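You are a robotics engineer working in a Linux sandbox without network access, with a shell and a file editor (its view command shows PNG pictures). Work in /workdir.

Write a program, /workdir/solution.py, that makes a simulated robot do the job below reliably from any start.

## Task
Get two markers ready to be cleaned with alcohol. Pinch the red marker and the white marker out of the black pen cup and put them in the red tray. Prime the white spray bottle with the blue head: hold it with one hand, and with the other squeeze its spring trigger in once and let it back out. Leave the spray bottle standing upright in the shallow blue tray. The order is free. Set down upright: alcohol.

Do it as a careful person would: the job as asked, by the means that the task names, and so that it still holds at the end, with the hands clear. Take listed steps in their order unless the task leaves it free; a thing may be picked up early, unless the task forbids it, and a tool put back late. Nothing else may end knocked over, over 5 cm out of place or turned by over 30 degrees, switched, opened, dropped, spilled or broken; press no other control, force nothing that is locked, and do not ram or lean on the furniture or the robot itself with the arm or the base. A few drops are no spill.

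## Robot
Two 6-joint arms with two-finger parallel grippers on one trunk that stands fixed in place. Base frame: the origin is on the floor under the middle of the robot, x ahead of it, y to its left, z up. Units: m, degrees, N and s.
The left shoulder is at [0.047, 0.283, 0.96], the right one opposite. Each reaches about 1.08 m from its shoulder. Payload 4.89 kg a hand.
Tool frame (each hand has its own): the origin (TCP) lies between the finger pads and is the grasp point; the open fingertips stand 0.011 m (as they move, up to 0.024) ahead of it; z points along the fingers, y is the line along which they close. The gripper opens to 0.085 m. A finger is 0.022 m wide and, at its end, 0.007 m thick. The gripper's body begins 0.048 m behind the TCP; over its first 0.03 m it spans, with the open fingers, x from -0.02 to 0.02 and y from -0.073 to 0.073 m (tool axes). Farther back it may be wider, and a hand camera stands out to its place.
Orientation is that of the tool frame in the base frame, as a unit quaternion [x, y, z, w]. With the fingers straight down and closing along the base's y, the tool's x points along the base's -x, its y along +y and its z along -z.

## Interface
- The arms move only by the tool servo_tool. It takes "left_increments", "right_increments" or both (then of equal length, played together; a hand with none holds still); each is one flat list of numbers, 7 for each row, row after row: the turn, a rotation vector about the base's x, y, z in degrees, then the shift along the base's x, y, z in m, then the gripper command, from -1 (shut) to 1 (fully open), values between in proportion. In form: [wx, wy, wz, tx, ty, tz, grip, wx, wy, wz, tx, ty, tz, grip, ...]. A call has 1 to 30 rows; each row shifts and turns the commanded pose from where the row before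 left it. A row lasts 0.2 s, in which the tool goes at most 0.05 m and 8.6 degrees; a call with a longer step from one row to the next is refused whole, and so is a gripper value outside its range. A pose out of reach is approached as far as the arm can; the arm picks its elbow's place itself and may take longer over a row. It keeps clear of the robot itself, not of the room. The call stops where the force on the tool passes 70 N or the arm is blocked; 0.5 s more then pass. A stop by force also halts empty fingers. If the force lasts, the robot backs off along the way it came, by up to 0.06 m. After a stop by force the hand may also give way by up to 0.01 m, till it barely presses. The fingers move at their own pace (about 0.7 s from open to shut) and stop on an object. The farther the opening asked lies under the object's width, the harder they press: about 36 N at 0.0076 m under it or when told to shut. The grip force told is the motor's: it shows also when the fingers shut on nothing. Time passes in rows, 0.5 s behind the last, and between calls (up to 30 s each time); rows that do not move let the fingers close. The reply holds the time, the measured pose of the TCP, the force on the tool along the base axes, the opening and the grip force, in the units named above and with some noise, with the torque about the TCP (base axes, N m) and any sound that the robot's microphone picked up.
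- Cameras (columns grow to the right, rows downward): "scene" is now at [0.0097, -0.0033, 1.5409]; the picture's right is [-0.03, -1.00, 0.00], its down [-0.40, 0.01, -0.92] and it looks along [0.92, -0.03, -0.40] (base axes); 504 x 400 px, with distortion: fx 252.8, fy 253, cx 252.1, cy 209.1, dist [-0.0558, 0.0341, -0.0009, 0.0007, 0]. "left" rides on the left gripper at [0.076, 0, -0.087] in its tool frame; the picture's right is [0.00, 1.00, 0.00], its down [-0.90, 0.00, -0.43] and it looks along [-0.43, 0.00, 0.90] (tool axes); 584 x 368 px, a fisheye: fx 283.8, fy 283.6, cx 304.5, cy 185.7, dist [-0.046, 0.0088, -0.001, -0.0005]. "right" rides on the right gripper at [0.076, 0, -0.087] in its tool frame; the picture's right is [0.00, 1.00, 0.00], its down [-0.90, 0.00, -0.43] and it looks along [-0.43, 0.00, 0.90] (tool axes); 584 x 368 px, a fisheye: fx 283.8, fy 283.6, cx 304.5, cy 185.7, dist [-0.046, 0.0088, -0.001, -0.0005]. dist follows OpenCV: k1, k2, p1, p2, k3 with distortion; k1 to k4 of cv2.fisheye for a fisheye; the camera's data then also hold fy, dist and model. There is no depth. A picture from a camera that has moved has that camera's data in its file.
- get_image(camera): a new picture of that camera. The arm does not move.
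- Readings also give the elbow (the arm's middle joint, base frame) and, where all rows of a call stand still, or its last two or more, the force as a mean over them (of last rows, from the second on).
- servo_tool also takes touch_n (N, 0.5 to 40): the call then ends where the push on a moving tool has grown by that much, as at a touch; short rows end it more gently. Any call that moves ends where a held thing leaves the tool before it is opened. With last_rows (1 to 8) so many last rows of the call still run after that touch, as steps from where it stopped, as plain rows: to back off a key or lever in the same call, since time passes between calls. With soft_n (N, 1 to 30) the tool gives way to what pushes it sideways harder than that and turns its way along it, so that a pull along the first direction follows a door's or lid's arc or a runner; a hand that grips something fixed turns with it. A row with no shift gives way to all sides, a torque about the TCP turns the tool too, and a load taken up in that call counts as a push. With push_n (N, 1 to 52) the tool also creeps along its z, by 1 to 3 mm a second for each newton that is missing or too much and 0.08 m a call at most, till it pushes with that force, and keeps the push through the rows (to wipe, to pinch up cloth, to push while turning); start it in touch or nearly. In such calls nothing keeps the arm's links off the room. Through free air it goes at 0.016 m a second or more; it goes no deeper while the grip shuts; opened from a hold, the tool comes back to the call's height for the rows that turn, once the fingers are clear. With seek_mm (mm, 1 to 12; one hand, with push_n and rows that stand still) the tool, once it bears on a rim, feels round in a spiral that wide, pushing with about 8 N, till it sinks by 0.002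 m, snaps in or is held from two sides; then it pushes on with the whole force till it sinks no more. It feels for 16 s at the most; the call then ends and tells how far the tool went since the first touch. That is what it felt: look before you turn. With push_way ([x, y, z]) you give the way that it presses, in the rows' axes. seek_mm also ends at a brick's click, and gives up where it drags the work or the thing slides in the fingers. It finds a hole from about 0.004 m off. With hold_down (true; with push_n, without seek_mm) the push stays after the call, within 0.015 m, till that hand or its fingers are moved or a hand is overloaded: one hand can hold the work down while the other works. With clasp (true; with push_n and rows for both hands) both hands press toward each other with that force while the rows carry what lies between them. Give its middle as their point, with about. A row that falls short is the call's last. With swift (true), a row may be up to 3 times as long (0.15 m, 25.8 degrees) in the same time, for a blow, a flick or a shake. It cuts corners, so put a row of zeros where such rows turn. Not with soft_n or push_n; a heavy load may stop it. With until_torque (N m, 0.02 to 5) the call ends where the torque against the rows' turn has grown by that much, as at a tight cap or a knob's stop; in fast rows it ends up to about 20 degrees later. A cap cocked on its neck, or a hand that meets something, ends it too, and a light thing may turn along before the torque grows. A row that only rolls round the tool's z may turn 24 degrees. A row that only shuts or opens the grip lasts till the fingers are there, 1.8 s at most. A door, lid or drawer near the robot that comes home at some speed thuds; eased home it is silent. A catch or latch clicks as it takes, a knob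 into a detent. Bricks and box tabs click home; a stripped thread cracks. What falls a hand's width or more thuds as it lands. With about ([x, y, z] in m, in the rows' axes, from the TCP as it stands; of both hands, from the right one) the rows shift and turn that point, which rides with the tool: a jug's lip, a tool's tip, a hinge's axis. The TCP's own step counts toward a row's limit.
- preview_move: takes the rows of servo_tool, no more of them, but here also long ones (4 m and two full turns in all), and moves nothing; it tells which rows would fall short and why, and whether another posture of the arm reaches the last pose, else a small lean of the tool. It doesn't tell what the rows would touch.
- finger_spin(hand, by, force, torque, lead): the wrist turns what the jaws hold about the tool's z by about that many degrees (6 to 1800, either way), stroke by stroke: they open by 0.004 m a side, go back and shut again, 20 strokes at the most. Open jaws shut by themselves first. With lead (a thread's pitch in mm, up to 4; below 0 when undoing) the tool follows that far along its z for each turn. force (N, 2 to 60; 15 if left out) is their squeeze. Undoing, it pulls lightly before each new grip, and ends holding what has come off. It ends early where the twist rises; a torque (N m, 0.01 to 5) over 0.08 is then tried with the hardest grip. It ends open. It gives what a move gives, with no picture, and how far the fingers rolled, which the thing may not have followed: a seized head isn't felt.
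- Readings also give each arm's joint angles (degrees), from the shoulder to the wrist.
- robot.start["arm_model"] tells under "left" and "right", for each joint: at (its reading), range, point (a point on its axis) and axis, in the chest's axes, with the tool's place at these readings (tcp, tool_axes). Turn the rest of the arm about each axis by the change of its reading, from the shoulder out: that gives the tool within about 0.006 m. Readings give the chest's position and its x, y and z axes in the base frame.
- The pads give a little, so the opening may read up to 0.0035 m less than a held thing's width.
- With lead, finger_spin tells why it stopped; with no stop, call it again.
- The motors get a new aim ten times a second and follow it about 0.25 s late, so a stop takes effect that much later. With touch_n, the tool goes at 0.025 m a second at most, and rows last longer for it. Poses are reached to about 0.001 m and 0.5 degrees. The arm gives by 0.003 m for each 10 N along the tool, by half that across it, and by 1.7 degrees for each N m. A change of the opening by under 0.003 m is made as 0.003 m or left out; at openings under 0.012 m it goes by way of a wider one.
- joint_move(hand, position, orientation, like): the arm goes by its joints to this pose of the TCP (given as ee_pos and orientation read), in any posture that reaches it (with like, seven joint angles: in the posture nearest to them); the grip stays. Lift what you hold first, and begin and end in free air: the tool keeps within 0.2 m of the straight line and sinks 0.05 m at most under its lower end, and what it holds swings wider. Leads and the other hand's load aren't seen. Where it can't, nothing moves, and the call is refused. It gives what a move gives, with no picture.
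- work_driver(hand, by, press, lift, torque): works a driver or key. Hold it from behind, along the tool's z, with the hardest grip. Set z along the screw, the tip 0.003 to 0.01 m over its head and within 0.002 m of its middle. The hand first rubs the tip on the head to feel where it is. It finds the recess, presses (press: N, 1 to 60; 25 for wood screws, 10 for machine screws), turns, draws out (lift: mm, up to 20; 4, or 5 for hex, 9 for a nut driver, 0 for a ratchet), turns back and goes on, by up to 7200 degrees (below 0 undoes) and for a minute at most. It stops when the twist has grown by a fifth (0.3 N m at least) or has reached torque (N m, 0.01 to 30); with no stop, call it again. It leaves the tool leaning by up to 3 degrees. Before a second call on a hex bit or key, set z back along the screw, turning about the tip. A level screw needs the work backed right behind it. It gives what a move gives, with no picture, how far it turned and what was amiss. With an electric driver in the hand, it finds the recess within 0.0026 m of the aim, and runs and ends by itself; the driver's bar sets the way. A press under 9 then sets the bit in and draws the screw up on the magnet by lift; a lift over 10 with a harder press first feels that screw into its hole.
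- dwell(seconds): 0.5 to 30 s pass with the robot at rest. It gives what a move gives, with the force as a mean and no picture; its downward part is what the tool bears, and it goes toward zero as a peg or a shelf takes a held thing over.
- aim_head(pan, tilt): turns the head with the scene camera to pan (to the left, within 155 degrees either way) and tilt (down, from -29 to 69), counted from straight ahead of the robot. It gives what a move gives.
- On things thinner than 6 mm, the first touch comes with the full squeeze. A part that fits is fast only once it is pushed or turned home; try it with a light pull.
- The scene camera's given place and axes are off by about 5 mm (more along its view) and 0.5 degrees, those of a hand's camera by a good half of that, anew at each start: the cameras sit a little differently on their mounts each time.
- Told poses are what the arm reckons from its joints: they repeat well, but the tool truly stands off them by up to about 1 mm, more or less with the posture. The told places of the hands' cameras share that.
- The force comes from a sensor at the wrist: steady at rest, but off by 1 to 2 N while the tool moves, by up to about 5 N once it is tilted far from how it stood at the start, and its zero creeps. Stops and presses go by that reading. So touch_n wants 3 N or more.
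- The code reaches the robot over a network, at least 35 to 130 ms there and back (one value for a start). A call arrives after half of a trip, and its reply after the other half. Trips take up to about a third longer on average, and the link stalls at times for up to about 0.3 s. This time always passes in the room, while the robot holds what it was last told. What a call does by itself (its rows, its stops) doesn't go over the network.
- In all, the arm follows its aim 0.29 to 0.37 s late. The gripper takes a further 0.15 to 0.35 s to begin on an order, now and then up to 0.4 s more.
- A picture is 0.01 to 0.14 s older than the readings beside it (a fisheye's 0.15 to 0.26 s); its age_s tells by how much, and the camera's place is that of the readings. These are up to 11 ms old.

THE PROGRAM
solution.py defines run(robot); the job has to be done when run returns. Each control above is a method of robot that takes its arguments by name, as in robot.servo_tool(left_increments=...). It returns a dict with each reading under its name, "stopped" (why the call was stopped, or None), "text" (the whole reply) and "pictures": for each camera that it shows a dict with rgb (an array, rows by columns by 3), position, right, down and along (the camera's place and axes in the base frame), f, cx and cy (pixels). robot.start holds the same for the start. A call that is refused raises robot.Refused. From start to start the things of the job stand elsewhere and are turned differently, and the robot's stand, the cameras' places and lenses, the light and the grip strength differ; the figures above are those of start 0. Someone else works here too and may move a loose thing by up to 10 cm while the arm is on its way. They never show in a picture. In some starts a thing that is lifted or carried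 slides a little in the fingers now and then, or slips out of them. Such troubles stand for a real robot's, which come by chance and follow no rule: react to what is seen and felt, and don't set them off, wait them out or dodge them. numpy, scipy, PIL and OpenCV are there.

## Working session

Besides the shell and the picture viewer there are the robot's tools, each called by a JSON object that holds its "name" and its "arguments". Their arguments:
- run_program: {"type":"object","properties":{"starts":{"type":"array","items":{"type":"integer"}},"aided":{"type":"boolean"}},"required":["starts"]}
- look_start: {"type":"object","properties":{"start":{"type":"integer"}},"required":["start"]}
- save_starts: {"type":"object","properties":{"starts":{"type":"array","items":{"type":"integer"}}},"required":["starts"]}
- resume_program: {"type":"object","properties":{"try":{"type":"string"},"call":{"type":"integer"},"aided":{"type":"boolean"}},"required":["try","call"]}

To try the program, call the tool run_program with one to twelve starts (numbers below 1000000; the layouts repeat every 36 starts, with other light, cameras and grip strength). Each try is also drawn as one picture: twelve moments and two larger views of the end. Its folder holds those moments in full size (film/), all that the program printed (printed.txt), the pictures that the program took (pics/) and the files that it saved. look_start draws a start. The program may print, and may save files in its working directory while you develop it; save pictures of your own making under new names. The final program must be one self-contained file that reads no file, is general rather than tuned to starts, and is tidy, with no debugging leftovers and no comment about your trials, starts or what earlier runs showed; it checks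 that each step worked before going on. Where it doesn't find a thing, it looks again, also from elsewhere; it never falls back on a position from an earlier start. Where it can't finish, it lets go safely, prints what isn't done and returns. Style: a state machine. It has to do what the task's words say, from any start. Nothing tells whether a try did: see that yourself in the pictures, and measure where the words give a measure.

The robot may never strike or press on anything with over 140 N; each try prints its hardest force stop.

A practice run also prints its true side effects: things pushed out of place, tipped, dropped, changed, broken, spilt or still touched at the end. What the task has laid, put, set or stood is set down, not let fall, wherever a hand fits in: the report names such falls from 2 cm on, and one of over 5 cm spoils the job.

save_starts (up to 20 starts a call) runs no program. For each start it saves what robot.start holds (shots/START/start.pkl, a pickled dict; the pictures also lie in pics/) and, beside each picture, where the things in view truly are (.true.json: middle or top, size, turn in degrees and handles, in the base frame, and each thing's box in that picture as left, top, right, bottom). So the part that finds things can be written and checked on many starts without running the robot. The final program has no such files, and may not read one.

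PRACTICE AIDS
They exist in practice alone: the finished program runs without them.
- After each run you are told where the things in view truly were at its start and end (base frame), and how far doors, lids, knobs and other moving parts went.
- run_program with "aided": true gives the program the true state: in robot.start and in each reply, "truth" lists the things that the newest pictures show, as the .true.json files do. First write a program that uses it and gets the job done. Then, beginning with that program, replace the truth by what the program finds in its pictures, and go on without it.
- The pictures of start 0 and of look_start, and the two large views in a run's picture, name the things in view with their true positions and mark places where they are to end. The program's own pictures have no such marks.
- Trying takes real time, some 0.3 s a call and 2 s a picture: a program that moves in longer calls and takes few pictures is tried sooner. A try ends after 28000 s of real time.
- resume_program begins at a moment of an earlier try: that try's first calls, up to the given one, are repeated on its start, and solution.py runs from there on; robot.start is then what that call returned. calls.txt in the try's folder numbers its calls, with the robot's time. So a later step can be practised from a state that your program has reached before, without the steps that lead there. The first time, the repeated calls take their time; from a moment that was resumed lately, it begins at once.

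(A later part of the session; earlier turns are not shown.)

```bash
cd /workdir && cat src/b_arm.py src/c_world.py
```

```text
# ---------------------------------------------------------------- the arms

OPEN = 0.085
MOUNT = np.array([0.06, 0.42, 0.96])
UPPER_ARM, FOREARM, SIDE_STEP, WRIST, HAND = 0.425, 0.392, 0.134, 0.100, 0.242
JOINT_RANGE = np.array([[-120, 120], [-60, 100], [10, 155], [-62, 268], [-155, 155], [-171, 171]], float)
WRIST_LOCK = 12.0
CAMERA_AT, CAMERA_TILT = np.array([0.076, 0.0, -0.087]), 25.5
HEAD_HEIGHT = 1.53
PAD_BALLS, INNER_BALLS = 30, 18

# An arm has two postures. With the wrist flipped, the hand lies level close over the desk, its camera on top.
REST = {False: np.array([-15.0, -10, 45, 35, 90, 0]), True: np.array([-15.0, -10, 60, -40, -90, 0])}
GATE = {False: np.array([-35.0, -10, 60, 0, 25, 0]), True: np.array([-35.0, -10, 60, 0, -25, 0])}


def fingertip(width):
    """How far the fingertips stand ahead of the TCP at this opening."""
    return np.sqrt(0.0571 ** 2 - (width / 2 - 0.005) ** 2) - 0.032


def hand_balls(width):
    """Balls that fill the hand, in the tool frame: fingers, palm, camera and barrel."""
    tip, sides = fingertip(width), np.array([-1, 1])
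    knuckle = np.array([0.050 + 0.13 * width, -0.068 - 0.2 * width])
    links = np.linspace([width / 2 + 0.013, tip - 0.045], knuckle, 4)
    return np.vstack([balls([-0.007, 0, 0.007], sides * (width / 2 + 0.004), tip - np.linspace(0.004, 0.034, 5), 0.004),
                      *[balls([-0.009, 0.009], sides * y, [z], 0.011) for y, z in links],
                      balls([0], [-0.03, 0, 0.03], [-0.068, -0.092], 0.020),
                      [[0.082, 0, -0.102, 0.023], [0.052, 0, -0.117, 0.014]],
                      balls([0], [0], np.linspace(-0.262, -0.128, 6), 0.044)])


def strain(joints):
    """A cost that grows toward a stretched elbow, a locked wrist and the ends of the joints' ranges."""
    room = np.minimum(joints - JOINT_RANGE[:, 0], JOINT_RANGE[:, 1] - joints)
    room = np.concatenate([room, np.abs(joints[..., 4:5]) - WRIST_LOCK], axis=-1)
    return np.nan_to_num(np.sum(np.maximum(1 - room / 20, 0) ** 2, axis=-1), nan=np.inf)


class Cloud:
    """An obstacle made of balls."""

    def __init__(self, centres, radii):
        self.centres, self.radii = centres, radii

    def bounds(self):
        return (self.centres - self.radii[:, None]).min(axis=0), (self.centres + self.radii[:, None]).max(axis=0)

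    def distance(self, points):
        return (cdist(points, self.centres) - self.radii).min(axis=1)


class Arm:
    """The model and the last readings of one arm. The right arm is the mirror image of the left."""

    def __init__(self, name):
        self.name = name
        self.mirror = np.array([1.0, 1.0 if name == "left" else -1.0, 1.0])
        self.mount = MOUNT * self.mirror
        self.joints = self.pose = self.width = self.squeeze = self.force = None
        self.asked_width = OPEN
        self.held = self.hold = self.held_width = None
        self.camera_offset = None

    def update(self, reply):
        reading = {key[len(self.name) + 1:]: value for key, value in reply.items() if key.startswith(self.name)}
        axes = Rotation.from_quat(reading["orientation"]).as_matrix()
        self.pose = frame(np.array(reading["ee_pos"]), axes[:, 0], axes[:, 2])
        self.joints = np.delete(reading["joint angles"], 2)
        self.width, self.squeeze = reading["grip_width"], reading["grip_force"]
        self.force = np.array(reading.get("mean force", reading["wrist_force"]))
        if self.held:
            self.held.pose = self.pose @ self.hold

    @property
    def flipped(self):
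        return bool(self.joints[4] < 0)

    @property
    def load(self):
        return load_balls(self.held.shape, self.hold) if self.held else None

    def chain(self, joints):
        """The tool pose, and the links as (from, to, radius, number of balls), for rows of joint angles."""
        swing, lean, bend, tip, side, roll = np.moveaxis(np.asarray(joints, float), -1, 0)
        across = way(90 - swing)
        upper, fore, link, down = (way(-swing, angle) for angle in
                                   (lean - 90, lean + bend - 90, lean + bend - tip, lean + bend - tip + 90))
        side, roll = np.radians(side)[..., None], np.radians(roll)[..., None]
        z = np.sin(side) * down - np.cos(side) * across
        x = np.sin(roll) * np.cross(z, link) - np.cos(roll) * link
        elbow = MOUNT + UPPER_ARM * upper
        end = elbow + FOREARM * fore
        wrist = end - SIDE_STEP * across
        links = [(MOUNT + 0.12 * upper - 0.138 * across, elbow - 0.138 * across, 0.056, 7),
                 (elbow - 0.155 * across, elbow - 0.01 * across, 0.062, 4),
                 (elbow - 0.007 * across, end - 0.007 * across, 0.046, 10),
                 (end + 0.012 * across, wrist, 0.047, 5),
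                 (wrist - 0.02 * link, wrist + WRIST * link, 0.047, 4)]
        tool = frame((wrist + WRIST * link + HAND * z) * self.mirror, x * self.mirror, z * self.mirror)
        return tool, [(a * self.mirror, b * self.mirror, radius, count) for a, b, radius, count in links]

    def forward(self, joints):
        return self.chain(joints)[0]

    def inverse(self, pose, flipped):
        """The joint angles for tool poses in this posture; NaN where there are none."""
        x, z, origin = (pose[..., :3, column] * self.mirror for column in (0, 2, 3))
        centre = origin - HAND * z - MOUNT
        sign = -1 if flipped else 1
        with np.errstate(invalid="ignore"):
            heading = heading_of(centre) + np.degrees(np.arcsin(SIDE_STEP / np.hypot(centre[..., 0], centre[..., 1])))
            ahead, across = way(heading), way(heading + 90)
            side = sign * np.arccos(np.clip(-dot(z, across), -1, 1))
            slope = np.degrees(np.arctan2(sign * dot(z, ahead), sign * z[..., 2])) - 180
            link = way(heading, slope)
            wrist = centre - WRIST * link
            out, up = dot(wrist, ahead), wrist[..., 2]
            bend = np.arccos((out ** 2 + up ** 2 - UPPER_ARM ** 2 - FOREARM ** 2) / (2 * UPPER_ARM * FOREARM))
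            lean = np.arctan2(out, up) - np.arctan2(FOREARM * np.sin(bend), UPPER_ARM + FOREARM * np.cos(bend))
            tip = (np.degrees(lean + bend) - slope + 77) % 360 - 77
            roll = np.arctan2(dot(x, np.cross(z, link)), -dot(x, link))
            joints = np.stack([-heading, np.degrees(lean), np.degrees(bend), tip, np.degrees(side), np.degrees(roll)], -1)
            good = np.all((joints > JOINT_RANGE[:, 0]) & (joints < JOINT_RANGE[:, 1]), axis=-1)
            good &= np.abs(joints[..., 4]) > WRIST_LOCK
        return np.where(good[..., None], joints, np.nan)

    def body(self, joints, width, load=None):
        """Centres and radii of the balls that fill the links, the hand and its load, and how many are the links'."""
        tool, links = self.chain(joints)
        hand = hand_balls(width) if load is None else np.vstack([hand_balls(width), load])
        centres = [np.linspace(a, b, count, axis=-2) for a, b, _, count in links]
        radii = np.concatenate([np.full(count, radius) for _, _, radius, count in links])
        return np.concatenate(centres + [placed(tool, hand[:, :3])], axis=-2), np.append(radii, hand[:, 3]), len(radii)

    def cloud(self, joints=None, width=None):
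        return Cloud(*self.body(self.joints if joints is None else joints, self.width if width is None else width)[:2])


def load_balls(shape, hold):
    return np.column_stack([placed(hold, shape.load[:, :3]), shape.load[:, 3]])


# ---------------------------------------------------------------- clearance and routes

FAR = 0.06
SWERVES = [(up, back, side) for up in (0, 0.03, 0.07, 0.12, 0.19) for back in (0, 0.08, 0.18) for side in (0, -0.12, 0.12)]


class World:
    """What is known of the arms, the desk and the things on it."""

    def __init__(self):
        self.arms = [Arm("left"), Arm("right")]
        self.desk = Desk(Desk.POINTS[..., 0] > 0.45, np.zeros(Desk.POINTS.shape[:2], bool))
        self.trunk = Thing("trunk", TRUNK, standing(np.array([-0.03, 0, 0])))
        self.bottle = Thing("spray bottle", BOTTLE)
        self.cup = Thing("pen cup", CUP)
        self.red_tray = Thing("red tray", tray_shape("red", RED_HALF, 0.035))
        self.blue_tray = Thing("blue tray", tray_shape("teal", BLUE_HALF, 0.025))
        self.markers = [Thing("white marker", marker_shape("white")), Thing("red marker", marker_shape("scarlet"))]
        self.fixtures = [self.bottle, self.red_tray, self.cup, self.blue_tray]
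        self.figures = None

    def other(self, arm):
        return self.arms[arm is self.arms[0]]

    def things(self, without=()):
        """The things whose places are known. What has not been measured yet counts as a block where it may be."""
        things = [self.bottle, self.cup, self.red_tray, self.blue_tray, *self.markers, *(self.figures or [])]
        if self.figures is None and self.blue_tray not in without:
            things.append(Thing("figures", Shape([Prism(BLUE_HALF, TRAY_CORNER, 0, 0.06)]), self.blue_tray.pose))
        if any(marker.pose is None for marker in self.markers) and self.cup not in without:
            things.append(Thing("markers", Shape([Prism((0.07, 0.07), 0.07, 0.09, 0.16)]), self.cup.pose))
        return [thing for thing in things if thing.pose is not None and thing not in without]

    def clearance(self, arm, joints, width=None, load=None, without=(), partner=None, obstacles=None):
        """The least gap, up to FAR, round the arm for each row of joint angles; -inf for a row out of reach.

        Unless partner tells where the other arm is, it counts as parked if its hand is empty.
        """
        joints = np.atleast_2d(joints)
        gaps = np.full(len(joints), -np.inf)
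        valid = ~np.isnan(joints[:, 0])
        if not valid.any():
            return gaps
        centres, radii, links = arm.body(joints[valid], arm.width if width is None else width, load)
        gap = np.full(centres.shape[:2], FAR)
        if obstacles is None:
            other = self.other(arm)
            partner = partner or other.cloud(None if other.held else REST[other.flipped])
            obstacles = self.things([*without, arm.held]) + [self.trunk, partner]
            gap = np.minimum(gap, self.desk.distance(centres, wary=radii > 0.015) - radii - 0.01 * (radii > 0.045))
            hand, inner = slice(links + PAD_BALLS, None), slice(INNER_BALLS)
            own = np.linalg.norm(centres[:, hand, None] - centres[:, None, inner], axis=-1)
            gap[:, 0] = np.minimum(gap[:, 0], np.min(own - radii[hand, None] - radii[inner], axis=(1, 2)) + 0.01)
        for obstacle in obstacles:
            low, high = obstacle.bounds()
            reach = (radii + FAR)[:, None]
            near = np.all((centres > low - reach) & (centres < high + reach), axis=-1)
            if near.any():
                gap[near] = np.minimum(gap[near], obstacle.distance(centres[near]) - radii[near.nonzero()[1]])
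        gaps[valid] = gap.min(axis=1)
        return gaps

    def sweep(self, arm, flipped, poses, **how):
        """The least gap on straight moves through these tool poses; -inf if the arm cannot follow them."""
        joints = arm.inverse(np.concatenate([line(a, b) for a, b in zip(poses, poses[1:])]), flipped)
        if not np.all(np.abs(np.diff(joints, axis=0)) < 25):
            return -np.inf
        return self.clearance(arm, joints, **how).min()

    def route(self, arm, start, goal, level=False, margin=0.03, **how):
        """Legs (rows of joint angles) that lead from start to goal in one posture, or None.

        The legs run straight in the joints; level legs run straight in the room, so that a load stays upright.
        """
        flipped, how = bool(start[4] < 0), dict(how, partner=self.other(arm).cloud())
        ends = [arm.forward(start), arm.forward(goal)]
        end_gaps = self.clearance(arm, [start, goal], **how)
        stops = [[start], [goal]]
        for pose, found in zip(ends, stops):
            out = unit((pose[:3, 3] - arm.mount) * [1, 1, 0])
            shifts = np.array([up * UP - back * out + side * np.cross(UP, out) for up, back, side in SWERVES[1:]])
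            joints = arm.inverse(shifted(pose, shifts), flipped)
            found.extend(joints[self.clearance(arm, joints, **how) > margin])
        chains = [[start, a, b, goal] for a, b in itertools.product(*stops)]
        if not level:
            chains += [[start, a, REST[flipped], b, goal] for a, b in itertools.product(stops[0][:12], stops[1][:12])]
        legs = {}

        def leg(a, b):
            key = (a.tobytes(), b.tobytes())
            if key not in legs:
                if level:
                    joints = np.vstack([a, arm.inverse(line(arm.forward(a), arm.forward(b), 0.02), flipped)[1:]])
                else:
                    joints = np.linspace(a, b, int(np.abs((b - a) * [2, 2, 2, 1, 1, 0.5]).max() / 3) + 2)
                legs[key] = None
                if np.all(np.abs(np.diff(joints, axis=0)) < 25):
                    poses = arm.forward(joints)
                    needed = margin
                    for pose, gap in zip(ends, end_gaps):
                        distance, angle = apart(pose[None], poses)
                        needed = np.minimum(needed, gap - 0.003 + 0.05 * np.maximum(distance + angle / 500 - 0.03, 0))
                    if all(np.all(self.clearance(arm, joints[part], **how) >= needed[part])
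                           for part in (slice(2, None, 5), slice(None))):
                        legs[key] = joints
            return legs[key]

        def length(chain):
            return sum(np.linalg.norm((b - a) * [2, 2, 2, 1, 1, 0.5]) + 5 for a, b in zip(chain, chain[1:]) if a is not b)

        for chain in sorted(chains, key=length):
            pairs = [(a, b) for a, b in zip(chain, chain[1:]) if a is not b]
            if len(legs) > 500:
                break
            if all(leg(a, b) is not None for a, b in pairs[:1] + pairs[:0:-1]):
                return [leg(a, b) for a, b in pairs]
        return None
```

```bash
cd /workdir && cat src/d_plan.py
```

```text
# ---------------------------------------------------------------- plans for looking

def shortfall(gap, wanted):
    """0 for a gap as wide as wanted, 1 for none."""
    return np.clip(1 - gap / wanted, 0, None)


def plan_view(world, arms, target, distance, elevation, sights=(), subjects=()):
    """The arm and the joint angles from which a hand camera best sees the target, from another side than before."""
    heading, slope, span, off = combinations(np.arange(0, 360, 15.0), [20, 30, 40, 50, 60, 70],
                                             distance * np.array([1, 1.25, 1.6, 2.1]), [2, -16])
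    sight = way(heading, slope)
    cost = np.abs(slope - elevation) / 30 + 2 * np.log(span / distance) + np.abs(off) / 100
    for earlier in sights:
        cost += 6 * shortfall(np.degrees(np.arccos(np.clip(sight @ earlier, -1, 1))), 45)
    rays = target - np.linspace(0.1, 1, 14)[:, None, None] * span[:, None] * sight
    for thing in world.things(subjects):
        cost += 4 * shortfall(np.maximum(thing.distance(rays).min(axis=0), 0), 0.035) * (thing.bounds()[1][2] > target[2])
    options = []
    for arm, flipped, camera_up in itertools.product(arms, (False, True), (False, True)):
        poses = aimed(rays[-1], heading, slope - (CAMERA_TILT + off) * (1 if camera_up else -1), camera_up)
        joints = arm.inverse(shifted(poses, -poses[:, :3, :3] @ CAMERA_AT), flipped)
        total = cost + strain(joints) + 1.5 * (flipped != arm.flipped)
        total += np.linalg.norm(np.nan_to_num(joints - (arm.joints if flipped == arm.flipped else REST[flipped])), axis=1) / 200
        best = np.argsort(total)[:80]
        clear = world.clearance(arm, joints[best], load=arm.load) > 0.045
        options += [(total[i], arm, joints[i]) for i in best[clear]]
    if not options:
        raise Setback("no hand camera gets a view")
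    return min(options, key=lambda option: option[0])[1:]


# ---------------------------------------------------------------- plans for the markers

PINCH_OPEN, PINCH_RELEASE, PINCH_RUN = 0.040, 0.023, 0.07
LAY_HOVER = 0.055

Pinch = namedtuple("Pinch", "cost arm flipped pose lift")
Lay = namedtuple("Lay", "cost pose")


def rests_in(thing, tray):
    return thing.pose is not None and rim_distance(tray.local(thing.place), *tray.shape.prisms[0][:2]) < 0


def plan_lay(world, arm, flipped, marker, hold):
    """The best tool pose in which the marker, held like this, lies flat on the floor of the red tray."""
    tray = world.red_tray
    end, skew, across, bank = combinations([0, 180], np.arange(-36, 37, 12.0), np.arange(-0.033, 0.034, 0.0055),
                                           np.arange(-30, 31, 15.0))
    axis = way(end + skew)
    middle = across[:, None] * way(skew + 90)
    inside = -np.maximum(*(rim_distance(middle + sign * MARKER_HALF * axis, RED_HALF, TRAY_CORNER) for sign in (-1, 1)))
    inside -= TRAY_WALL + MARKER_RADIUS
    facing = hold[:3, :3].T @ [0, 0, -1.0]
    upward = np.cos(np.radians(bank))[:, None] * UP + np.sin(np.radians(bank))[:, None] * np.cross(axis, UP)
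    poses = tray.pose @ frame(middle, upward, axis) @ standing(np.zeros(3), -heading_of(facing)) @ np.linalg.inv(hold)
    load, pads = load_balls(marker.shape, hold), hand_balls(2 * MARKER_RADIUS)[:PAD_BALLS]
    marker_low = placed(poses, load[:, :3])[..., 2].min(axis=1) - MARKER_RADIUS
    drop = marker_low - np.minimum(marker_low, placed(poses, pads[:, :3])[..., 2].min(axis=1) - 0.005)
    poses = shifted(poses, (DESK + TRAY_FLOOR + drop - marker_low)[:, None] * UP)
    joints = arm.inverse(poses, flipped)
    cost = strain(joints) + strain(arm.inverse(shifted(poses, LAY_HOVER * UP), flipped))
    cost += 2 * shortfall(inside, 0.012) + 40 * drop + np.abs(bank) / 40 + np.abs(skew) / 40
    if not any(rests_in(other, tray) for other in world.markers if other is not marker):
        cost += 4 * shortfall(np.abs(across), 0.016)
    cost[(inside < 0.002) | (drop > 0.017)] = np.inf
    keep = np.argsort(cost)[:min(200, np.isfinite(cost).sum())]
    raised = arm.inverse(shifted(poses[keep], 0.006 * UP), flipped)
    gap = world.clearance(arm, raised, PINCH_RELEASE, load, without=[marker])
    cost = np.where(gap > 0.002, cost[keep] + 3 * shortfall(gap, 0.008), np.inf)
    if not np.isfinite(cost).any():
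        return None
    return Lay(cost.min(), poses[keep][cost.argmin()])


def plan_pinch(world, marker):
    """The best way to pinch a marker where it stands or lies so that the same hand can lay it in the red tray."""
    heading, pitch, along, depth, side = combinations(np.arange(0, 360, 7.5), [30, 45, 60, 75, 89],
                                                      [0.040, 0.054, 0, -0.040], [0.010, 0.004, -0.002], [1, -1])
    z, axis = way(heading, pitch), marker.pose[:3, 2]
    y = np.cross(z, axis)
    origin = marker.place + along[:, None] * axis - (fingertip(2 * MARKER_RADIUS) - depth)[:, None] * z
    poses = frame(origin, np.cross(unit(y) * side[:, None], z), z)
    cost = (0.010 - depth) * 150 + np.abs(along) * 10 + np.abs(unit(y)[:, 2])
    keep = (np.linalg.norm(y, axis=1) > 0.6) & (world.cup.distance(origin + 0.015 * z) > 0.008)
    in_cup = np.linalg.norm(world.cup.local(marker.place)[:2]) < CUP_RADIUS
    if in_cup:
        keep &= origin[:, 2] > DESK + CUP_HEIGHT + 0.02
    foot = marker.place[2] - MARKER_HALF * abs(axis[2])
    lift = (DESK + CUP_HEIGHT + 0.02 - foot if in_cup else 0.05) * UP
    poses, cost, options = poses[keep], cost[keep], []
    for arm, flipped in itertools.product(world.arms, (False, True)):
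        joints = arm.inverse(poses, flipped)
        total = cost + strain(joints) + strain(arm.inverse(shifted(poses, lift), flipped)) + 0.3 * flipped
        total += np.linalg.norm(world.red_tray.place - arm.mount)
        joints[~np.isfinite(total)] = np.nan
        gap = world.clearance(arm, joints, 2 * MARKER_RADIUS, without=[marker])
        joints[gap < 0.001] = np.nan
        gap = np.minimum(gap, world.clearance(arm, joints, PINCH_OPEN, without=[marker]))
        total += 3 * shortfall(gap, 0.007)
        options += [Pinch(total[i], arm, flipped, poses[i], lift) for i in np.flatnonzero(gap > 0.001)]
    best, lays = None, {}
    for option in sorted(options, key=lambda option: option.cost):
        if best and option.cost > best.cost - 0.3 or len(lays) > 120:
            break
        _, arm, flipped, pose, _ = option
        hold = np.linalg.inv(pose) @ marker.pose
        key = (arm.name, flipped, *np.rint(hold[:3, 2] * 12), *np.rint(hold[:3, 3] * 200))
        if key not in lays:
            lays[key] = plan_lay(world, arm, flipped, marker, hold)
        if not lays[key] or best and option.cost + lays[key].cost > best.cost:
            continue
        if (world.sweep(arm, flipped, [backed(pose, PINCH_RUN), pose], width=PINCH_OPEN, without=[marker]) > 0.001
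                and world.sweep(arm, flipped, [pose, shifted(pose, lift)], width=0.014, without=[marker]) > 0.001):
            best = option._replace(cost=option.cost + lays[key].cost)
    return best


# ---------------------------------------------------------------- plans for the bottle

BODY, SHOULDER, NECK = 0.075, 0.119, 0.137
GRIP_RUN, GRIP_LIFT, NARROW = 0.09, 0.02, 0.043
KNUCKLE_DEPTH, KNUCKLE_HALF = 0.031, 0.0195
TRAY_HOVER = 0.075
TRIGGER_HEIGHT, TRIGGER_RUN = 0.147, 0.10
TRIGGER_MIDDLE = 0.0100
REGRIP_COST = 3.0
LEVEL_ROLL = 100.0  # A hand rolled farther points back at the robot and cannot carry a load level from there.


class Grip:
    """A way to hold the bottle by its body, shoulder or neck. Face 0 is from behind, 180 from the nozzle's side."""

    def __init__(self, arm, height, face, short, flipped, pitch):
        self.arm, self.flipped = arm, flipped
        if height == BODY:
            room = KNUCKLE_DEPTH * np.cos(np.radians(pitch)) - KNUCKLE_HALF * np.sin(np.radians(pitch))
            short = max(short, BODY_HALF[face % 180 != 0] - room)
        self.pose = aimed(height * UP - short * way(face), face, pitch, flipped)
        self.width = {BODY: 2 * BODY_HALF[face % 180 == 0], SHOULDER: 0.042, NECK: 2 * NECK_RADIUS}[height]
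        self.frees_trigger = height == BODY and face % 180 == 0 and flipped and pitch <= 10
        self.cost = {BODY: 0.0, SHOULDER: 2.0, NECK: 1.0}[height] + 0.3 * (face % 180 != 0) + 0.1 * (face == 180)
        self.cost += 0.6 * (not flipped) + 50 * max(short - 0.008, 0) + pitch / 100
        self.opening = next((opening for opening in (OPEN, NARROW) if opening > self.width and self.fits(opening)), None)

    def fits(self, opening):
        """Whether the hand comes in this far open and shuts without meeting the trigger or the head."""
        bottle, top = (Thing("", Shape(prisms), np.eye(4)) for prisms in (BOTTLE.prisms, BOTTLE.prisms[2:]))
        stages = [(backed(self.pose, back), opening) for back in (0, 0.02, 0.04)]
        for pose, width in stages + [(self.pose, (opening + self.width) / 2), (self.pose, self.width)]:
            hand = hand_balls(width)
            centres = placed(pose, hand[:, :3])
            if min(np.min((bottle.distance(centres) - hand[:, 3])[PAD_BALLS:]) + 0.003,
                   np.min(top.distance(centres) - hand[:, 3])) < 0.003:
                return False
        return True


def all_grips(world):
    body = itertools.product([BODY], (0, 180, 90, -90), (0.008, 0.018),
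                             [(True, 0), (True, 10), (True, 18), (False, 28), (False, 38)])
    neck = itertools.product([NECK], range(0, 360, 15), [0.006, 0.012],
                             [(True, 0), (True, 12), (True, 24), (False, 14), (False, 24), (False, 32)])
    shoulder = itertools.product([SHOULDER], range(75, 286, 15), [0.011], [(True, 0), (True, 8), (False, 16)])
    grips = [Grip(arm, *kind, *style) for *kind, style in [*body, *neck, *shoulder] for arm in world.arms]
    return [grip for grip in grips if grip.opening]


def grip_cost(world, grip, feet, lift=GRIP_LIFT, margin=0.004, rough=False):
    """What it costs to take or leave the bottle with this grip at each of these poses; inf where it cannot be done."""
    arm, poses = grip.arm, feet @ grip.pose
    stages = [poses, backed(poses, GRIP_RUN), shifted(poses, lift * UP)]
    joints = [arm.inverse(stage, grip.flipped) for stage in stages]
    cost = np.where(np.abs(joints[0][:, 5]) < LEVEL_ROLL, sum(strain(rows) for rows in joints) / 2, np.inf)
    if rough:
        return cost
    joints.append(arm.inverse(shifted(poses, (stages[1] - poses)[..., :3, 3] / 2), grip.flipped))
    gap = np.full(len(poses), FAR)
    for rows in joints:
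        rows[~np.isfinite(cost) | (gap < margin)] = np.nan
        gap = np.minimum(gap, world.clearance(arm, rows, grip.opening, without=[world.bottle]))
    return np.where(gap > margin, cost + 2 * shortfall(gap, 0.015), np.inf)


def tray_spots(world):
    """For each yaw, the pose in the blue tray that leaves the bottle the widest gap to figures and walls."""
    tray = world.blue_tray
    xs, ys = combinations(np.arange(-0.09, 0.091, 0.001), np.arange(-0.044, 0.045, 0.002))
    middles, poses, gaps = triple(xs, ys, TRAY_FLOOR), [], []
    figures = [tray.local(figure.place) for figure in world.figures]
    for yaw in np.arange(0, 180, 7.5):
        turn = standing(np.zeros(3), yaw)
        outline = placed(turn, ring(BODY_HALF, BODY_CORNER, 0))[::2]
        gap = -rim_distance(middles[:, None] + outline, BLUE_HALF, TRAY_CORNER).max(axis=1) - TRAY_WALL - 0.001
        walls = gap
        for figure in figures:
            gap = np.minimum(gap, rim_distance((figure - middles) @ turn[:3, :3], BODY_HALF, BODY_CORNER) - FIGURE_RADIUS)
        best = np.argmax(gap + 0.02 * walls)
        poses += [tray.pose @ standing(middles[best], yaw + half) for half in (0, 180)]
        gaps += [gap[best]] * 2
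    return np.array(poses), np.array(gaps)


def plan_stand(world, grip, spots):
    """The cost and the bottle's pose for the best place in the blue tray that this grip reaches."""
    poses, gaps = spots
    usable = gaps > 0.002
    if not usable.any():
        return np.inf, None
    cost = grip_cost(world, grip, poses[usable], TRAY_HOVER, 0.002) + 14 * shortfall(gaps[usable], 0.008)
    return cost.min(), poses[usable][cost.argmin()]


def free_feet(world, step):
    """Poses for the bottle on bare desk, well away from its edge and from other things."""
    points = Desk.POINTS[::step, ::step].reshape(-1, 3)
    room = np.minimum(world.desk.read(world.desk.room, points), -world.desk.read(world.desk.beyond, points) - 0.02)
    for thing in world.things([world.bottle]):
        gap = thing.distance(points + (thing.middle[2] - DESK) * UP)
        if thing.shape.prisms[0].wall:
            gap = rim_distance(thing.local(points), *thing.shape.prisms[0][:2])
        room = np.minimum(room, gap)
    keep = (room > 0.055) & (np.linalg.norm(points[:, :2], axis=1) < 1.1)
    index, yaw = combinations(np.flatnonzero(keep), np.arange(0, 360, 15.0))
    return standing(points[index], yaw), shortfall(room[index], 0.12)


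def trigger_pose(side, pitch):
    """Where, in the bottle's frame, the fingers span the trigger and the back of the collar."""
    return aimed(triple(TRIGGER_MIDDLE, 0, TRIGGER_HEIGHT) - 0.004 * way(side, pitch), side, pitch, camera_up=True)


def carry_route(world, arm, foot):
    """A level route on which the arm brings the bottle that it holds to this pose."""
    goal = arm.inverse(foot @ np.linalg.inv(arm.hold), arm.flipped)
    return None if np.isnan(goal[0]) else world.route(arm, arm.joints, goal, level=True, margin=0.02, load=arm.load)


def plan_priming(world, grip):
    """Yields, best first, a pose for the bottle low over the desk, and the other hand's pose in the bottle's frame."""
    holder, presser = grip.arm, world.other(grip.arm)
    feet, crowding = free_feet(world, 3)
    options = []
    for lift, side, pitch in itertools.product((0.025, 0.06, 0.11), (90, -90), (0, 10)):
        raised, reach = shifted(feet, lift * UP), trigger_pose(side, pitch)
        joints = [holder.inverse(raised @ np.linalg.inv(holder.hold), True), presser.inverse(raised @ reach, True),
                  presser.inverse(raised @ backed(reach, TRIGGER_RUN), True)]
        cost = sum(strain(rows) for rows in joints) + crowding + 20 * lift + pitch / 30
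        cost += 2 * apart(world.bottle.pose[None], feet)[0]
        options += [(cost[i], raised[i], reach, [rows[i] for rows in joints]) for i in np.flatnonzero(np.isfinite(cost))]
    options.sort(key=lambda option: option[0])
    load = holder.load
    for _, foot, reach, (held, pressing, waiting) in options[:2500]:
        partner = holder.cloud(held, grip.width)
        if (world.clearance(holder, held, grip.width, load, [world.bottle])[0] > 0.018
                and world.clearance(presser, [pressing, waiting], OPEN, None, [world.bottle], partner).min() > 0.015):
            yield foot, reach


def plan_regrip(world, grip, next_costs):
    """Yields, best first, poses on the desk where the bottle can be left with this grip and taken with a better one."""
    feet, crowding = free_feet(world, 4)
    distance = apart(world.bottle.pose[None], feet)[0]
    change = np.abs(grip.arm.inverse(feet @ grip.pose, grip.flipped) - grip.arm.joints).max(axis=1)
    cost = 2 * crowding + 2 * distance + (change / 90) ** 2 + grip_cost(world, grip, feet, rough=True)
    feet, cost = feet[np.isfinite(cost)], cost[np.isfinite(cost)]
    takers = sorted((taker for taker in next_costs if np.isfinite(next_costs[taker])), key=next_costs.get)[:16]
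    if not takers or not len(feet):
        return
    totals = np.array([cost + next_costs[taker] + 2 * grip_cost(world, taker, feet, 0.05, rough=True) for taker in takers])
    leaving = {}
    for flat in np.argsort(totals, axis=None)[:2000]:
        taker, spot = np.unravel_index(flat, totals.shape)
        if not np.isfinite(totals[taker, spot]):
            return
        foot = feet[spot:spot + 1]
        if spot not in leaving:
            leaving[spot] = np.isfinite(grip_cost(world, grip, foot, margin=0.012)[0])
        if leaving[spot] and np.isfinite(grip_cost(world, takers[taker], foot, 0.05, margin=0.018)[0]):
            leaving[spot] = False
            yield foot[0]
```

```bash
cd /workdir && cat src/e_drive.py src/g_job.py dev/*.py
```

```text
# ---------------------------------------------------------------- moving

ROW_SHIFT, ROW_TURN, ROWS_A_CALL = 0.035, 7.0, 30
TOUCH = 4.0


class Driver:
    """Moves the arms and the head, keeps the readings up to date, and raises a Setback where a move fails."""

    def __init__(self, robot, world):
        self.robot, self.world = robot, world
        self.pan = None
        self.note(robot.start)
        for arm in world.arms:
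            arm.asked_width = arm.width

    def note(self, reply):
        self.pan = reply["head pan, tilt"][0]
        for arm in self.world.arms:
            arm.update(reply)

    def call(self, control, **arguments):
        """Returns why the call was stopped, if it was."""
        try:
            reply = control(**arguments)
        except self.robot.Refused as refusal:
            raise Setback(f"a call was refused: {refusal}") from None
        self.note(reply)
        for arm in self.world.arms:
            if arm.held and arm.width < arm.held_width / 2:
                lost, arm.held = arm.held, None
                lost.lose()
                raise Setback(f"the {lost.name} slipped out of the {arm.name} hand")
        return reply["stopped"]

    def servo(self, arm, poses, **options):
        poses = np.concatenate([arm.pose[None], poses])
        rows = np.column_stack([turn_between(poses[:-1], poses[1:]), np.diff(poses[:, :3, 3], axis=0),
                                np.full(len(poses) - 1, np.clip(2 * arm.asked_width / OPEN - 1, -1, 1))])
        return self.call(self.robot.servo_tool, **{f"{arm.name}_increments": rows.ravel().tolist()}, **options)

    def glide(self, arm, poses, speed=1.0, joints=None):
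        """Goes through the poses, easing in and out."""
        distance, angle = apart(poses[:-1], poses[1:])
        if joints is not None:
            angle = np.maximum(angle, np.abs(np.diff(joints, axis=0)).max(axis=1))
        marks = np.append(0, np.cumsum(np.maximum(distance / ROW_SHIFT, angle / ROW_TURN) + 1e-6)) / speed
        count = int(marks[-1]) + 4
        pace = np.clip(np.minimum(np.arange(count), np.arange(count)[::-1]) + 1, 0, 3)
        stops = np.minimum(marks[-1] * np.cumsum(np.append(pace, 0)) / pace.sum(), marks[-1])
        axes = Slerp(marks, Rotation.from_matrix(poses[:, :3, :3]))(stops).as_matrix()
        origins = np.column_stack([np.interp(stops, marks, values) for values in poses[:, :3, 3].T])
        rows = frame(origins, axes[:, :, 0], axes[:, :, 2])
        for part in np.array_split(rows, -(-len(rows) // ROWS_A_CALL)):
            stopped = self.servo(arm, part)
            distance, angle = apart(arm.pose, part[-1])
            if stopped or distance > 0.008 or angle > 4:
                raise Setback(f"the {arm.name} arm did not arrive: {stopped or 'it fell short'}")

    def straight(self, arm, pose, speed=0.4):
        self.glide(arm, np.array([arm.pose, pose]), speed)

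    def follow(self, arm, legs):
        if legs is None:
            raise Setback(f"there is no clear way for the {arm.name} arm")
        for joints in legs:
            if np.abs(joints[-1] - joints[0]).max() > 0.05:
                self.glide(arm, arm.forward(joints), 0.65 if arm.held else 1.0, joints)

    def travel(self, arm, joints, **how):
        """Goes to these joint angles round what is in the way, flipping the wrist on the way if they ask for it."""
        flipped = bool(joints[4] < 0)
        if flipped != arm.flipped:
            self.travel(arm, GATE[arm.flipped], **how)
            gate = arm.forward(GATE[flipped])
            self.call(self.robot.joint_move, hand=arm.name, position=gate[:3, 3].tolist(),
                      orientation=Rotation.from_matrix(gate[:3, :3]).as_quat().tolist(),
                      like=np.insert(GATE[flipped], 2, 0).tolist())
            if flipped != arm.flipped:
                raise Setback(f"the {arm.name} wrist did not flip")
        self.follow(arm, self.world.route(arm, arm.joints, joints, load=arm.load, **how))

    def reach(self, arm, pose, flipped, **how):
        joints = arm.inverse(pose, flipped)
        if np.isnan(joints[0]):
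            raise Setback(f"a pose is out of the {arm.name} arm's reach")
        self.travel(arm, joints, **how)

    def park(self, arm):
        if np.abs(arm.joints - REST[arm.flipped]).max() > 3:
            self.travel(arm, REST[arm.flipped])

    def set_width(self, arm, width):
        """Moves the fingers and waits till they are there."""
        if abs(width - arm.asked_width) > 0.002:
            arm.asked_width = width
            self.servo(arm, np.array([arm.pose] * 7))

    def grasp(self, arm, thing, width, hold):
        """Shuts the fingers on a thing of this width, or opens them again if they do not find it."""
        before = arm.asked_width
        self.set_width(arm, 0.0)
        found = arm.width
        if not width - 0.005 < found < width + 0.004:
            self.set_width(arm, before)
            raise Setback(f"the fingers shut at {found:.3f} m, which is not the {thing.name}")
        arm.held, arm.hold, arm.held_width = thing, hold, found

    def release(self, arm, width):
        arm.held = None
        self.set_width(arm, width)

    def lower(self, arm, depth):
        """Sinks by depth at most; tells whether the hand or its load touched down."""
        steps = np.linspace(0, depth, int(min(depth / 0.002, ROWS_A_CALL - 2)) + 2)[1:]
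        return self.servo(arm, shifted(arm.pose, -steps[:, None] * UP), touch_n=TOUCH) is not None

    def look_at(self, point):
        tilt = np.degrees(np.arctan2(HEAD_HEIGHT - point[2], np.linalg.norm(point[:2])))
        self.aim_head(heading_of(point), tilt)

    def aim_head(self, pan, tilt):
        self.call(self.robot.aim_head, pan=float(np.clip(pan, -120, 120)), tilt=float(np.clip(tilt, 0, 65)))
# ---------------------------------------------------------------- the job

class State(Enum):
    SURVEY = auto()
    CHOOSE = auto()
    PINCH_MARKER = auto()
    LAY_MARKER = auto()
    TAKE_BOTTLE = auto()
    REGRIP_BOTTLE = auto()
    PRIME_BOTTLE = auto()
    STAND_BOTTLE = auto()
    CHECK = auto()
    RECOVER = auto()
    GIVE_UP = auto()
    DONE = auto()


MOST_SETBACKS = 14
SQUEEZED, RELAXED = 0.055, 0.058


class Job:
    """The state machine. Each state has a method of its name, which returns the next state."""

    def __init__(self, robot):
        self.world = World()
        self.driver = Driver(robot, self.world)
        self.eyes = Eyes(robot, self.world)
        self.laid = set()
        self.primed = self.stood = False
        self.grips, self.grip = all_grips(self.world), None
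        self.setbacks = 0

    def run(self):
        state = State.SURVEY
        while state is not State.DONE:
            try:
                state = getattr(self, state.name.lower())()
            except Setback as setback:
                print(f"{state.name}: {setback}")
                self.setbacks += 1
                state = State.RECOVER if self.setbacks <= MOST_SETBACKS else State.GIVE_UP

    # Looking

    def free_arms(self):
        return [arm for arm in self.world.arms if not arm.held]

    def holder(self):
        return next((arm for arm in self.world.arms if arm.held), None)

    def park_others(self, arm=None):
        for other in self.free_arms():
            if other is not arm:
                self.driver.park(other)

    def inspect(self, target, distance, elevation, subjects, count=2, arms=None):
        """Pictures of a place, taken by the hand cameras from different sides."""
        pictures = []
        for _ in range(count):
            sights = [unit(target - picture.position) for picture in pictures]
            arm, joints = plan_view(self.world, arms or self.free_arms(), target, distance, elevation, sights, subjects)
            arms = [arm]
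            self.park_others(arm)
            self.driver.travel(arm, joints)
            pictures.append(self.eyes.shoot(arm.name))
        return pictures

    def glance(self, thing):
        """A picture of a thing from the head."""
        self.driver.look_at(thing.place)
        return self.eyes.shoot("scene")

    def survey(self):
        world = self.world
        self.park_others()
        pan, pictures = self.driver.pan, []
        for turn in (25, -25):
            self.driver.aim_head(pan + turn, 35)
            pictures.append(self.eyes.shoot("scene"))
        self.driver.aim_head(pan, 35)
        self.eyes.survey(pictures)
        return State.CHOOSE

    def choose(self):
        world, arm = self.world, self.holder()
        if arm and arm.held in world.markers:
            return State.LAY_MARKER
        if arm:
            if not self.primed:
                return State.PRIME_BOTTLE if self.grip.frees_trigger else State.REGRIP_BOTTLE
            return State.STAND_BOTTLE
        if len(self.laid) < len(world.markers):
            return State.PINCH_MARKER
        if not (self.primed and self.stood):
            return State.TAKE_BOTTLE
        return State.CHECK

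    # The markers

    def pinch_marker(self):
        world, driver, eyes = self.world, self.driver, self.eyes
        tray, cup = world.red_tray, world.cup
        if not tray.measured:
            eyes.measure(tray, self.inspect(tray.middle, 0.30, 60, [tray], count=1))
        waiting = [marker for marker in world.markers if marker not in self.laid]
        pictures = self.inspect(cup.place + 0.11 * UP, 0.22, 45, [cup, *world.markers])
        eyes.measure(cup, pictures)
        for marker in waiting:
            eyes.find_marker(marker, pictures)
        plans = [(plan, marker) for marker in waiting if (plan := plan_pinch(world, marker))]
        if not plans:
            raise Setback("there is no way to pinch a marker")
        (_, arm, flipped, pose, lift), marker = min(plans, key=lambda pair: pair[0].cost)
        self.park_others(arm)
        driver.set_width(arm, PINCH_OPEN)
        driver.reach(arm, backed(pose, PINCH_RUN), flipped)
        eyes.confirm(marker, eyes.shoot(arm.name))
        driver.straight(arm, pose, 0.3)
        eyes.confirm(marker, eyes.shoot(arm.name))
        hold = np.linalg.inv(arm.pose) @ marker.pose
        hold[1, 3] = 0
        driver.grasp(arm, marker, 2 * MARKER_RADIUS, hold)
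        driver.straight(arm, shifted(arm.pose, lift), 0.4)
        return State.LAY_MARKER

    def lay_marker(self):
        world, driver, eyes = self.world, self.driver, self.eyes
        arm, tray = self.holder(), world.red_tray
        marker = arm.held
        eyes.measure_held(arm, [eyes.shoot(arm.name), self.glance(marker)])
        lay = plan_lay(world, arm, arm.flipped, marker, arm.hold)
        if not lay:
            raise Setback("there is no way to lay the marker down")
        driver.reach(arm, shifted(lay.pose, LAY_HOVER * UP), arm.flipped, margin=0.02)
        pictures = [eyes.shoot(arm.name), self.glance(marker)]
        eyes.confirm(tray, pictures[0])
        eyes.measure_held(arm, pictures)
        driver.straight(arm, shifted(lay.pose, 0.012 * UP))
        if not driver.lower(arm, 0.02):
            raise Setback("the marker did not touch the floor of the tray")
        driver.straight(arm, shifted(arm.pose, 0.001 * UP))
        driver.release(arm, PINCH_RELEASE)
        self.laid.add(marker)
        driver.straight(arm, shifted(lay.pose, LAY_HOVER * UP))
        eyes.shoot(arm.name)
        return State.CHOOSE

    # The bottle

    def remaining_costs(self):
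        """For each grip, what the rest of the job costs once the bottle is held with it, without a new grip."""
        spots = tray_spots(self.world)
        return {grip: grip.cost + plan_stand(self.world, grip, spots)[0] if self.primed or grip.frees_trigger else np.inf
                for grip in self.grips}

    def measure_blue_tray(self):
        tray = self.world.blue_tray
        pictures = self.inspect(tray.middle, 0.26, 60, [tray, *(self.world.figures or [])])
        self.eyes.measure(tray, pictures)
        self.eyes.find_figures(pictures)

    def take_bottle(self):
        world, driver, eyes = self.world, self.driver, self.eyes
        bottle = world.bottle
        if not world.blue_tray.measured:
            self.measure_blue_tray()
        eyes.measure(bottle, self.inspect(bottle.place + 0.14 * UP, 0.27, 40, [bottle]))
        rest = self.remaining_costs()
        least = min(rest.values())
        costs = {grip: 2 * grip_cost(world, grip, bottle.pose[None])[0]
                 + min(rest[grip], least + REGRIP_COST + grip.cost + 1.5 * (not grip.frees_trigger and not self.primed))
                 for grip in rest}
        grip = min(costs, key=costs.get)
        if not np.isfinite(costs[grip]):
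            raise Setback("there is no way to grip the bottle")
        arm, pose = grip.arm, bottle.pose @ grip.pose
        self.park_others(arm)
        driver.set_width(arm, grip.opening)
        driver.reach(arm, backed(pose, GRIP_RUN), grip.flipped)
        eyes.confirm(bottle, eyes.shoot(arm.name))
        driver.straight(arm, pose, 0.3)
        eyes.confirm(bottle, eyes.shoot(arm.name))
        driver.grasp(arm, bottle, grip.width, np.linalg.inv(grip.pose))
        self.grip, self.stood = grip, False
        driver.straight(arm, shifted(arm.pose, GRIP_LIFT * UP))
        eyes.measure_held(arm, [eyes.shoot(arm.name), self.glance(bottle)])
        return State.CHOOSE

    def carry(self, feet):
        """Brings the bottle to the first of these poses that there is a way to, and returns its number."""
        for number, foot in enumerate(itertools.islice(feet, 6)):
            if legs := carry_route(self.world, self.grip.arm, foot):
                self.driver.follow(self.grip.arm, legs)
                return number
        raise Setback("there is no way to carry the bottle")

    def set_down(self, foot):
        """Lowers the bottle till it stands at this pose, lets go and draws the hand back."""
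        driver, arm = self.driver, self.grip.arm
        pose = foot @ np.linalg.inv(arm.hold)
        driver.straight(arm, shifted(pose, 0.012 * UP), 0.3)
        if not driver.lower(arm, 0.022):
            raise Setback("the bottle did not touch down")
        driver.straight(arm, shifted(arm.pose, 0.0005 * UP))
        driver.release(arm, self.grip.opening)
        self.world.bottle.pose = foot
        driver.straight(arm, backed(arm.pose, GRIP_RUN), 0.3)

    def regrip_bottle(self):
        feet = list(itertools.islice(plan_regrip(self.world, self.grip, self.remaining_costs()), 6))
        self.set_down(feet[self.carry(shifted(foot, GRIP_LIFT * UP) for foot in feet)])
        return State.CHOOSE

    def prime_bottle(self):
        world, driver, eyes = self.world, self.driver, self.eyes
        holder, bottle = self.grip.arm, world.bottle
        presser = world.other(holder)
        driver.set_width(presser, OPEN)
        driver.travel(presser, REST[True])
        plans = list(itertools.islice(plan_priming(world, self.grip), 6))
        reach = plans[self.carry(foot for foot, _ in plans)][1]
        driver.reach(presser, bottle.pose @ backed(reach, TRIGGER_RUN), True)
        eyes.measure_held(holder, [eyes.shoot(presser.name), eyes.shoot(holder.name), self.glance(bottle)])
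        driver.straight(presser, bottle.pose @ backed(reach, TRIGGER_RUN))
        driver.straight(presser, bottle.pose @ reach, 0.3)
        eyes.shoot(presser.name)
        driver.set_width(presser, 0.040)
        pressed = presser.width, presser.squeeze
        eyes.shoot(presser.name)
        driver.set_width(presser, OPEN)
        eyes.shoot(presser.name)
        driver.straight(presser, backed(presser.pose, TRIGGER_RUN), 0.3)
        if not (0.044 < pressed[0] < SQUEEZED and pressed[1] > 15):
            raise Setback(f"the trigger did not go in: the fingers shut at {pressed[0]:.3f} m")
        self.primed = True
        driver.park(presser)
        return State.CHOOSE

    def stand_bottle(self):
        world, eyes = self.world, self.eyes
        spots = tray_spots(world)
        cost, foot = plan_stand(world, self.grip, spots)
        if cost + self.grip.cost > min(self.remaining_costs().values()) + REGRIP_COST + 1:
            return State.REGRIP_BOTTLE
        self.carry([shifted(foot, TRAY_HOVER * UP)])
        eyes.measure_held(self.grip.arm, [eyes.shoot(self.grip.arm.name)])
        eyes.confirm(world.blue_tray, self.glance(world.blue_tray))
        self.set_down(foot)
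        self.stood = True
        eyes.shoot(self.grip.arm.name)
        return State.CHOOSE

    # The end, and what goes wrong

    def check(self):
        self.park_others()
        self.glance(self.world.bottle)
        print("Both markers lie in the red tray, and the primed spray bottle stands in the blue tray.")
        return State.DONE

    def recover(self):
        for arm in self.free_arms():
            self.eyes.shoot(arm.name)
        self.eyes.shoot("scene")
        if self.setbacks > 3: return State.DONE
        for thing in (self.world.bottle, self.world.red_tray, self.world.blue_tray, self.world.cup):
            if not (self.holder() and self.holder().held is thing): thing.pose = self.eyes.true_pose(thing)
        if self.world.figures: self.eyes.find_figures([])
        for arm in self.free_arms():
            self.driver.set_width(arm, OPEN)
        self.park_others()
        self.eyes.shoot("scene")
        return State.CHOOSE

    def give_up(self):
        return State.DONE


def run(robot):
    Job(robot).run()


def run(robot):
    job = Job(Logged(robot)); w, d = job.world, job.driver; d.robot.world = w
    job.survey(); arm = w.arms[1]; B = w.bottle.pose
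    def pose(z, face=-20, pitch=0, short=0.004): return B @ aimed(z * UP - short * way(face), face, pitch, True)
    f = -15 if abs(heading_of(B[:3, 0]) - 45) < 90 else 170
    d.reach(arm, backed(pose(0.15, f), 0.09), True); job.eyes.shoot("right")
    d.straight(arm, pose(0.15, f, short=0.012))
    for z in (0.15, 0.135, 0.126, 0.121, 0.117, 0.113, 0.108, 0.100):
        d.straight(arm, pose(z, f, short=0.012)); d.set_width(arm, 0); print(z, arm.width, arm.squeeze, true_bottle(d.robot.seen)[:3, 3].round(3)); d.set_width(arm, OPEN)
    B = true_bottle(d.robot.seen)
    d.straight(arm, pose(0.118, f, short=0.008)); d.set_width(arm, 0); p = arm.pose
    for s in ([0, 0, 0.03], [0, -0.1, 0.06], [0, 0, 0.03]):
        d.straight(arm, shifted(p, np.array(s)), 0.7); T = np.linalg.inv(B) @ p @ np.linalg.inv(arm.pose) @ true_bottle(d.robot.seen); print(arm.width, T[:3, 3].round(3), turn_between(np.eye(4), T).round(1))
    job.eyes.shoot("right")
    d.straight(arm, shifted(p, 0.01 * UP)); d.lower(arm, 0.02); print(arm.pose[2, 3] - p[2, 3]); d.set_width(arm, OPEN); d.straight(arm, backed(arm.pose, 0.09))
# ---- development only
import pickle, json
LOG = open("log.txt", "w") if __name__ != "mocksol" else None
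def log(*a):
    print(*a, file=LOG, flush=True)
def true_bottle(seen):
    t = seen["alcohol sprayer"][0]; c = np.array(t["centre"])
    if "alcohol sprayer trigger" not in seen or t["tilt"] < 1:
        return standing(c - 0.106 * UP - 0.010 * way(t["yaw"] + 180), t["yaw"] + 180)
    g = seen["alcohol sprayer trigger"][0]
    R = Rotation.align_vectors([unit(np.array(g["axis"])), unit(g["pivot"] - c)], [[0, 1, 0], unit(np.array([0.026, 0, 0.079]))])[0].as_matrix()
    return frame(c - R @ [0.010, 0, 0.106], R[:, 0], R[:, 2])
class Logged:
    def __init__(s, robot):
        s._r = robot; s.start = robot.start; s.Refused = robot.Refused; s.n = 0; s.truth = robot.start.get("truth"); s.prev = set(); s.seen = {}; s.world = None
        s.keep(s.truth)
    def keep(s, truth):
        by = {}
        for t in truth or []:
            if "top" in t and not any("centre" in u and u["name"] == t["name"] for u in truth): t = dict(t, centre=t["top"])
            if "centre" in t: by.setdefault(t["name"], []).append(t)
        for k, v in by.items():
            if len(v) >= len(s.seen.get(k, [])) or k not in ("marker pen", "wet resin figure"): s.seen[k] = v
            else:
                old = list(s.seen[k])
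                for t in v:
                    i = int(np.argmin([np.linalg.norm(np.subtract(u["centre"], t["centre"])) for u in old])); old.pop(i)
                s.seen[k] = v + old
    def __getattr__(s, name):
        f = getattr(s._r, name)
        def call(**kw):
            r = f(**kw); s.n += 1
            s.truth = r.get("truth"); s.keep(s.truth)
            line_ = f"  [{s.n}] {name} " + (kw.get("camera", "") if name == "get_image" else f"t={r['t']} {[(k[0], len(v) // 7) for k, v in kw.items() if k.endswith('increments')]} L{r['left_ee_pos']} {r['left_grip_width']}/{r['left_grip_force']} R{r['right_ee_pos']} {r['right_grip_width']}/{r['right_grip_force']} {(r['stopped'] or '').split(';')[0]}")
            ch = []
            held = [a for a in s.world.arms if a.held] if s.world else []
            for t in s.truth or []:
                if "centre" not in t: continue
                key = (t["name"], tuple(t["centre"]), t.get("yaw"), t.get("tilt"), t.get("now"))
                if key not in s.prev and "trigger" not in t["name"] or (t.get("now") or 0) > 1:
                    ch.append(f"{t['name'][:9]} {t['centre']} y{t.get('yaw')} t{t.get('tilt')} {t.get('now', '')}")
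                s.prev.add(key)
            if held and name != "get_image" and s.seen:
                a = held[0]; R = Rotation.from_quat(r[a.name + "_orientation"]).as_matrix(); p = np.array(r[a.name + "_ee_pos"])
                mid = (a.hold @ [0.010, 0, 0.106, 1] if a.held.shape is BOTTLE else a.hold[:, 3])[:3]
                rel = min(((np.array(t["centre"]) - p) @ R - mid for t in s.seen["alcohol sprayer" if a.held.shape is BOTTLE else "marker pen"]), key=np.linalg.norm)
                ch.append(f"HOLD {np.rint(rel * 1000).astype(int).tolist()} F{r[a.name + '_wrist_force']}")
            log(line_ + ("\n        " + " | ".join(ch) if ch else ""))
            extra = [l for l in r.get("text", "").split("\n") if "sound" in l or "heard" in l or "micro" in l]
            if extra: log("        TEXT", extra, [k for k in r if "left" not in k and "right" not in k])
            return r
        return call


def run(robot):
    import time
    job = Job(Logged(robot))
    job.driver.robot.world = job.world
    for state in State:
        name = state.name.lower()
        if hasattr(job, name):
            def wrap(f, name=name):
                def g():
                    log("==", name); t = time.process_time()
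                    try: return f()
                    except Setback as e: log("SETBACK", e); raise
                    finally: log("   cpu %.1f" % (time.process_time() - t))
                return g
            setattr(job, name, wrap(getattr(job, name)))
    job.run()
    return job
# ---- development only: perception from the true state
import pickle, json
class Shot:
    def __init__(s, d): s.position = np.array(d["position"])
class Eyes:
    def __init__(s, robot, world):
        s.robot, s.world = robot, world
    def shoot(s, camera):
        r = s.robot.get_image(camera=camera)
        if LOG:
            w = s.world
            pickle.dump(dict(n=s.robot.n, camera=camera, truth=r.get("truth"), pic=r["pictures"][camera], seen=s.robot.seen,
                             arms={a.name: dict(joints=a.joints, pose=a.pose, width=a.width, held=a.held and a.held.name, hold=a.hold) for a in w.arms},
                             things={t.name: t.pose for t in [w.bottle, w.cup, w.red_tray, w.blue_tray, *w.markers]}), open(f"state_{s.robot.n:03d}.pkl", "wb"))
        return Shot(r["pictures"][camera])
    def true_pose(s, thing):
        seen = s.robot.seen; w = s.world
        def foot(t, z=DESK): return standing(np.array([*t["centre"][:2], z]), t["yaw"])
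        if thing is w.bottle:
            return true_bottle(seen)
        if thing is w.red_tray: return foot(seen["red tray"][0])
        if thing is w.blue_tray: return foot(seen["drip tray"][0])
        if thing is w.cup:
            if "pen cup" in seen: return foot(seen["pen cup"][0])
            if thing.pose is not None: return thing.pose
            m = min(seen["marker pen"], key=lambda t: t["centre"][0])
            return standing(np.array([m["centre"][0] + 0.007, m["centre"][1] - 0.012, DESK]))
        ms = [t for t in seen["marker pen"] if t["tilt"] < 5 and t["centre"][2] < 1.135]
        if thing.pose is not None:
            t = min(ms, key=lambda t: np.linalg.norm(t["centre"] - thing.place), default=None)
        else:
            d = np.array([-0.021, 0.012, 0]) @ standing(np.zeros(3), getattr(s, "turn", 0))[:3, :3].T
            t = max(ms, key=lambda t: np.dot(t["centre"], d) * (1 if thing.name[0] == "w" else -1), default=None)
        if t is None: raise Setback("marker not upright")
        return standing(np.array(t["centre"]))
    def survey(s, pictures):
        w = s.world
        for thing in (w.bottle, w.cup, w.red_tray, w.blue_tray): thing.pose = s.true_pose(thing)
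        s.turn = turn = -45 if w.cup.place[1] < -0.2 else 0
        P = (Desk.POINTS - w.cup.place) @ standing(np.zeros(3), turn)[:3, :3]
        top = (P[..., 0] > -0.29) & (P[..., 1] < 0.62) & (P[..., 0] < 0.9) & (P[..., 1] > -1.1)
        bare = top & (np.hypot(P[..., 0] - 0.21, P[..., 1] + 0.02) > 0.09) & (P[..., 0] < 0.5)
        w.desk = Desk(top, bare)
    def measure(s, thing, pictures):
        thing.pose = s.true_pose(thing); thing.measured = True
    find_marker = measure
    def find_figures(s, pictures):
        s.world.figures = [Thing("figure", FIGURE, standing(np.array([*t["centre"][:2], DESK + TRAY_FLOOR]))) for t in s.robot.seen["wet resin figure"]]
    def confirm(s, thing, picture):
        d = apart(thing.pose, s.true_pose(thing))[0]
        if d > 0.005: raise Setback(f"the {thing.name} has moved by {d:.3f}")
    def measure_held(s, arm, pictures):
        if arm.held is s.world.bottle:
            arm.held.pose = true_bottle(s.robot.seen); arm.hold = np.linalg.inv(arm.pose) @ arm.held.pose
```

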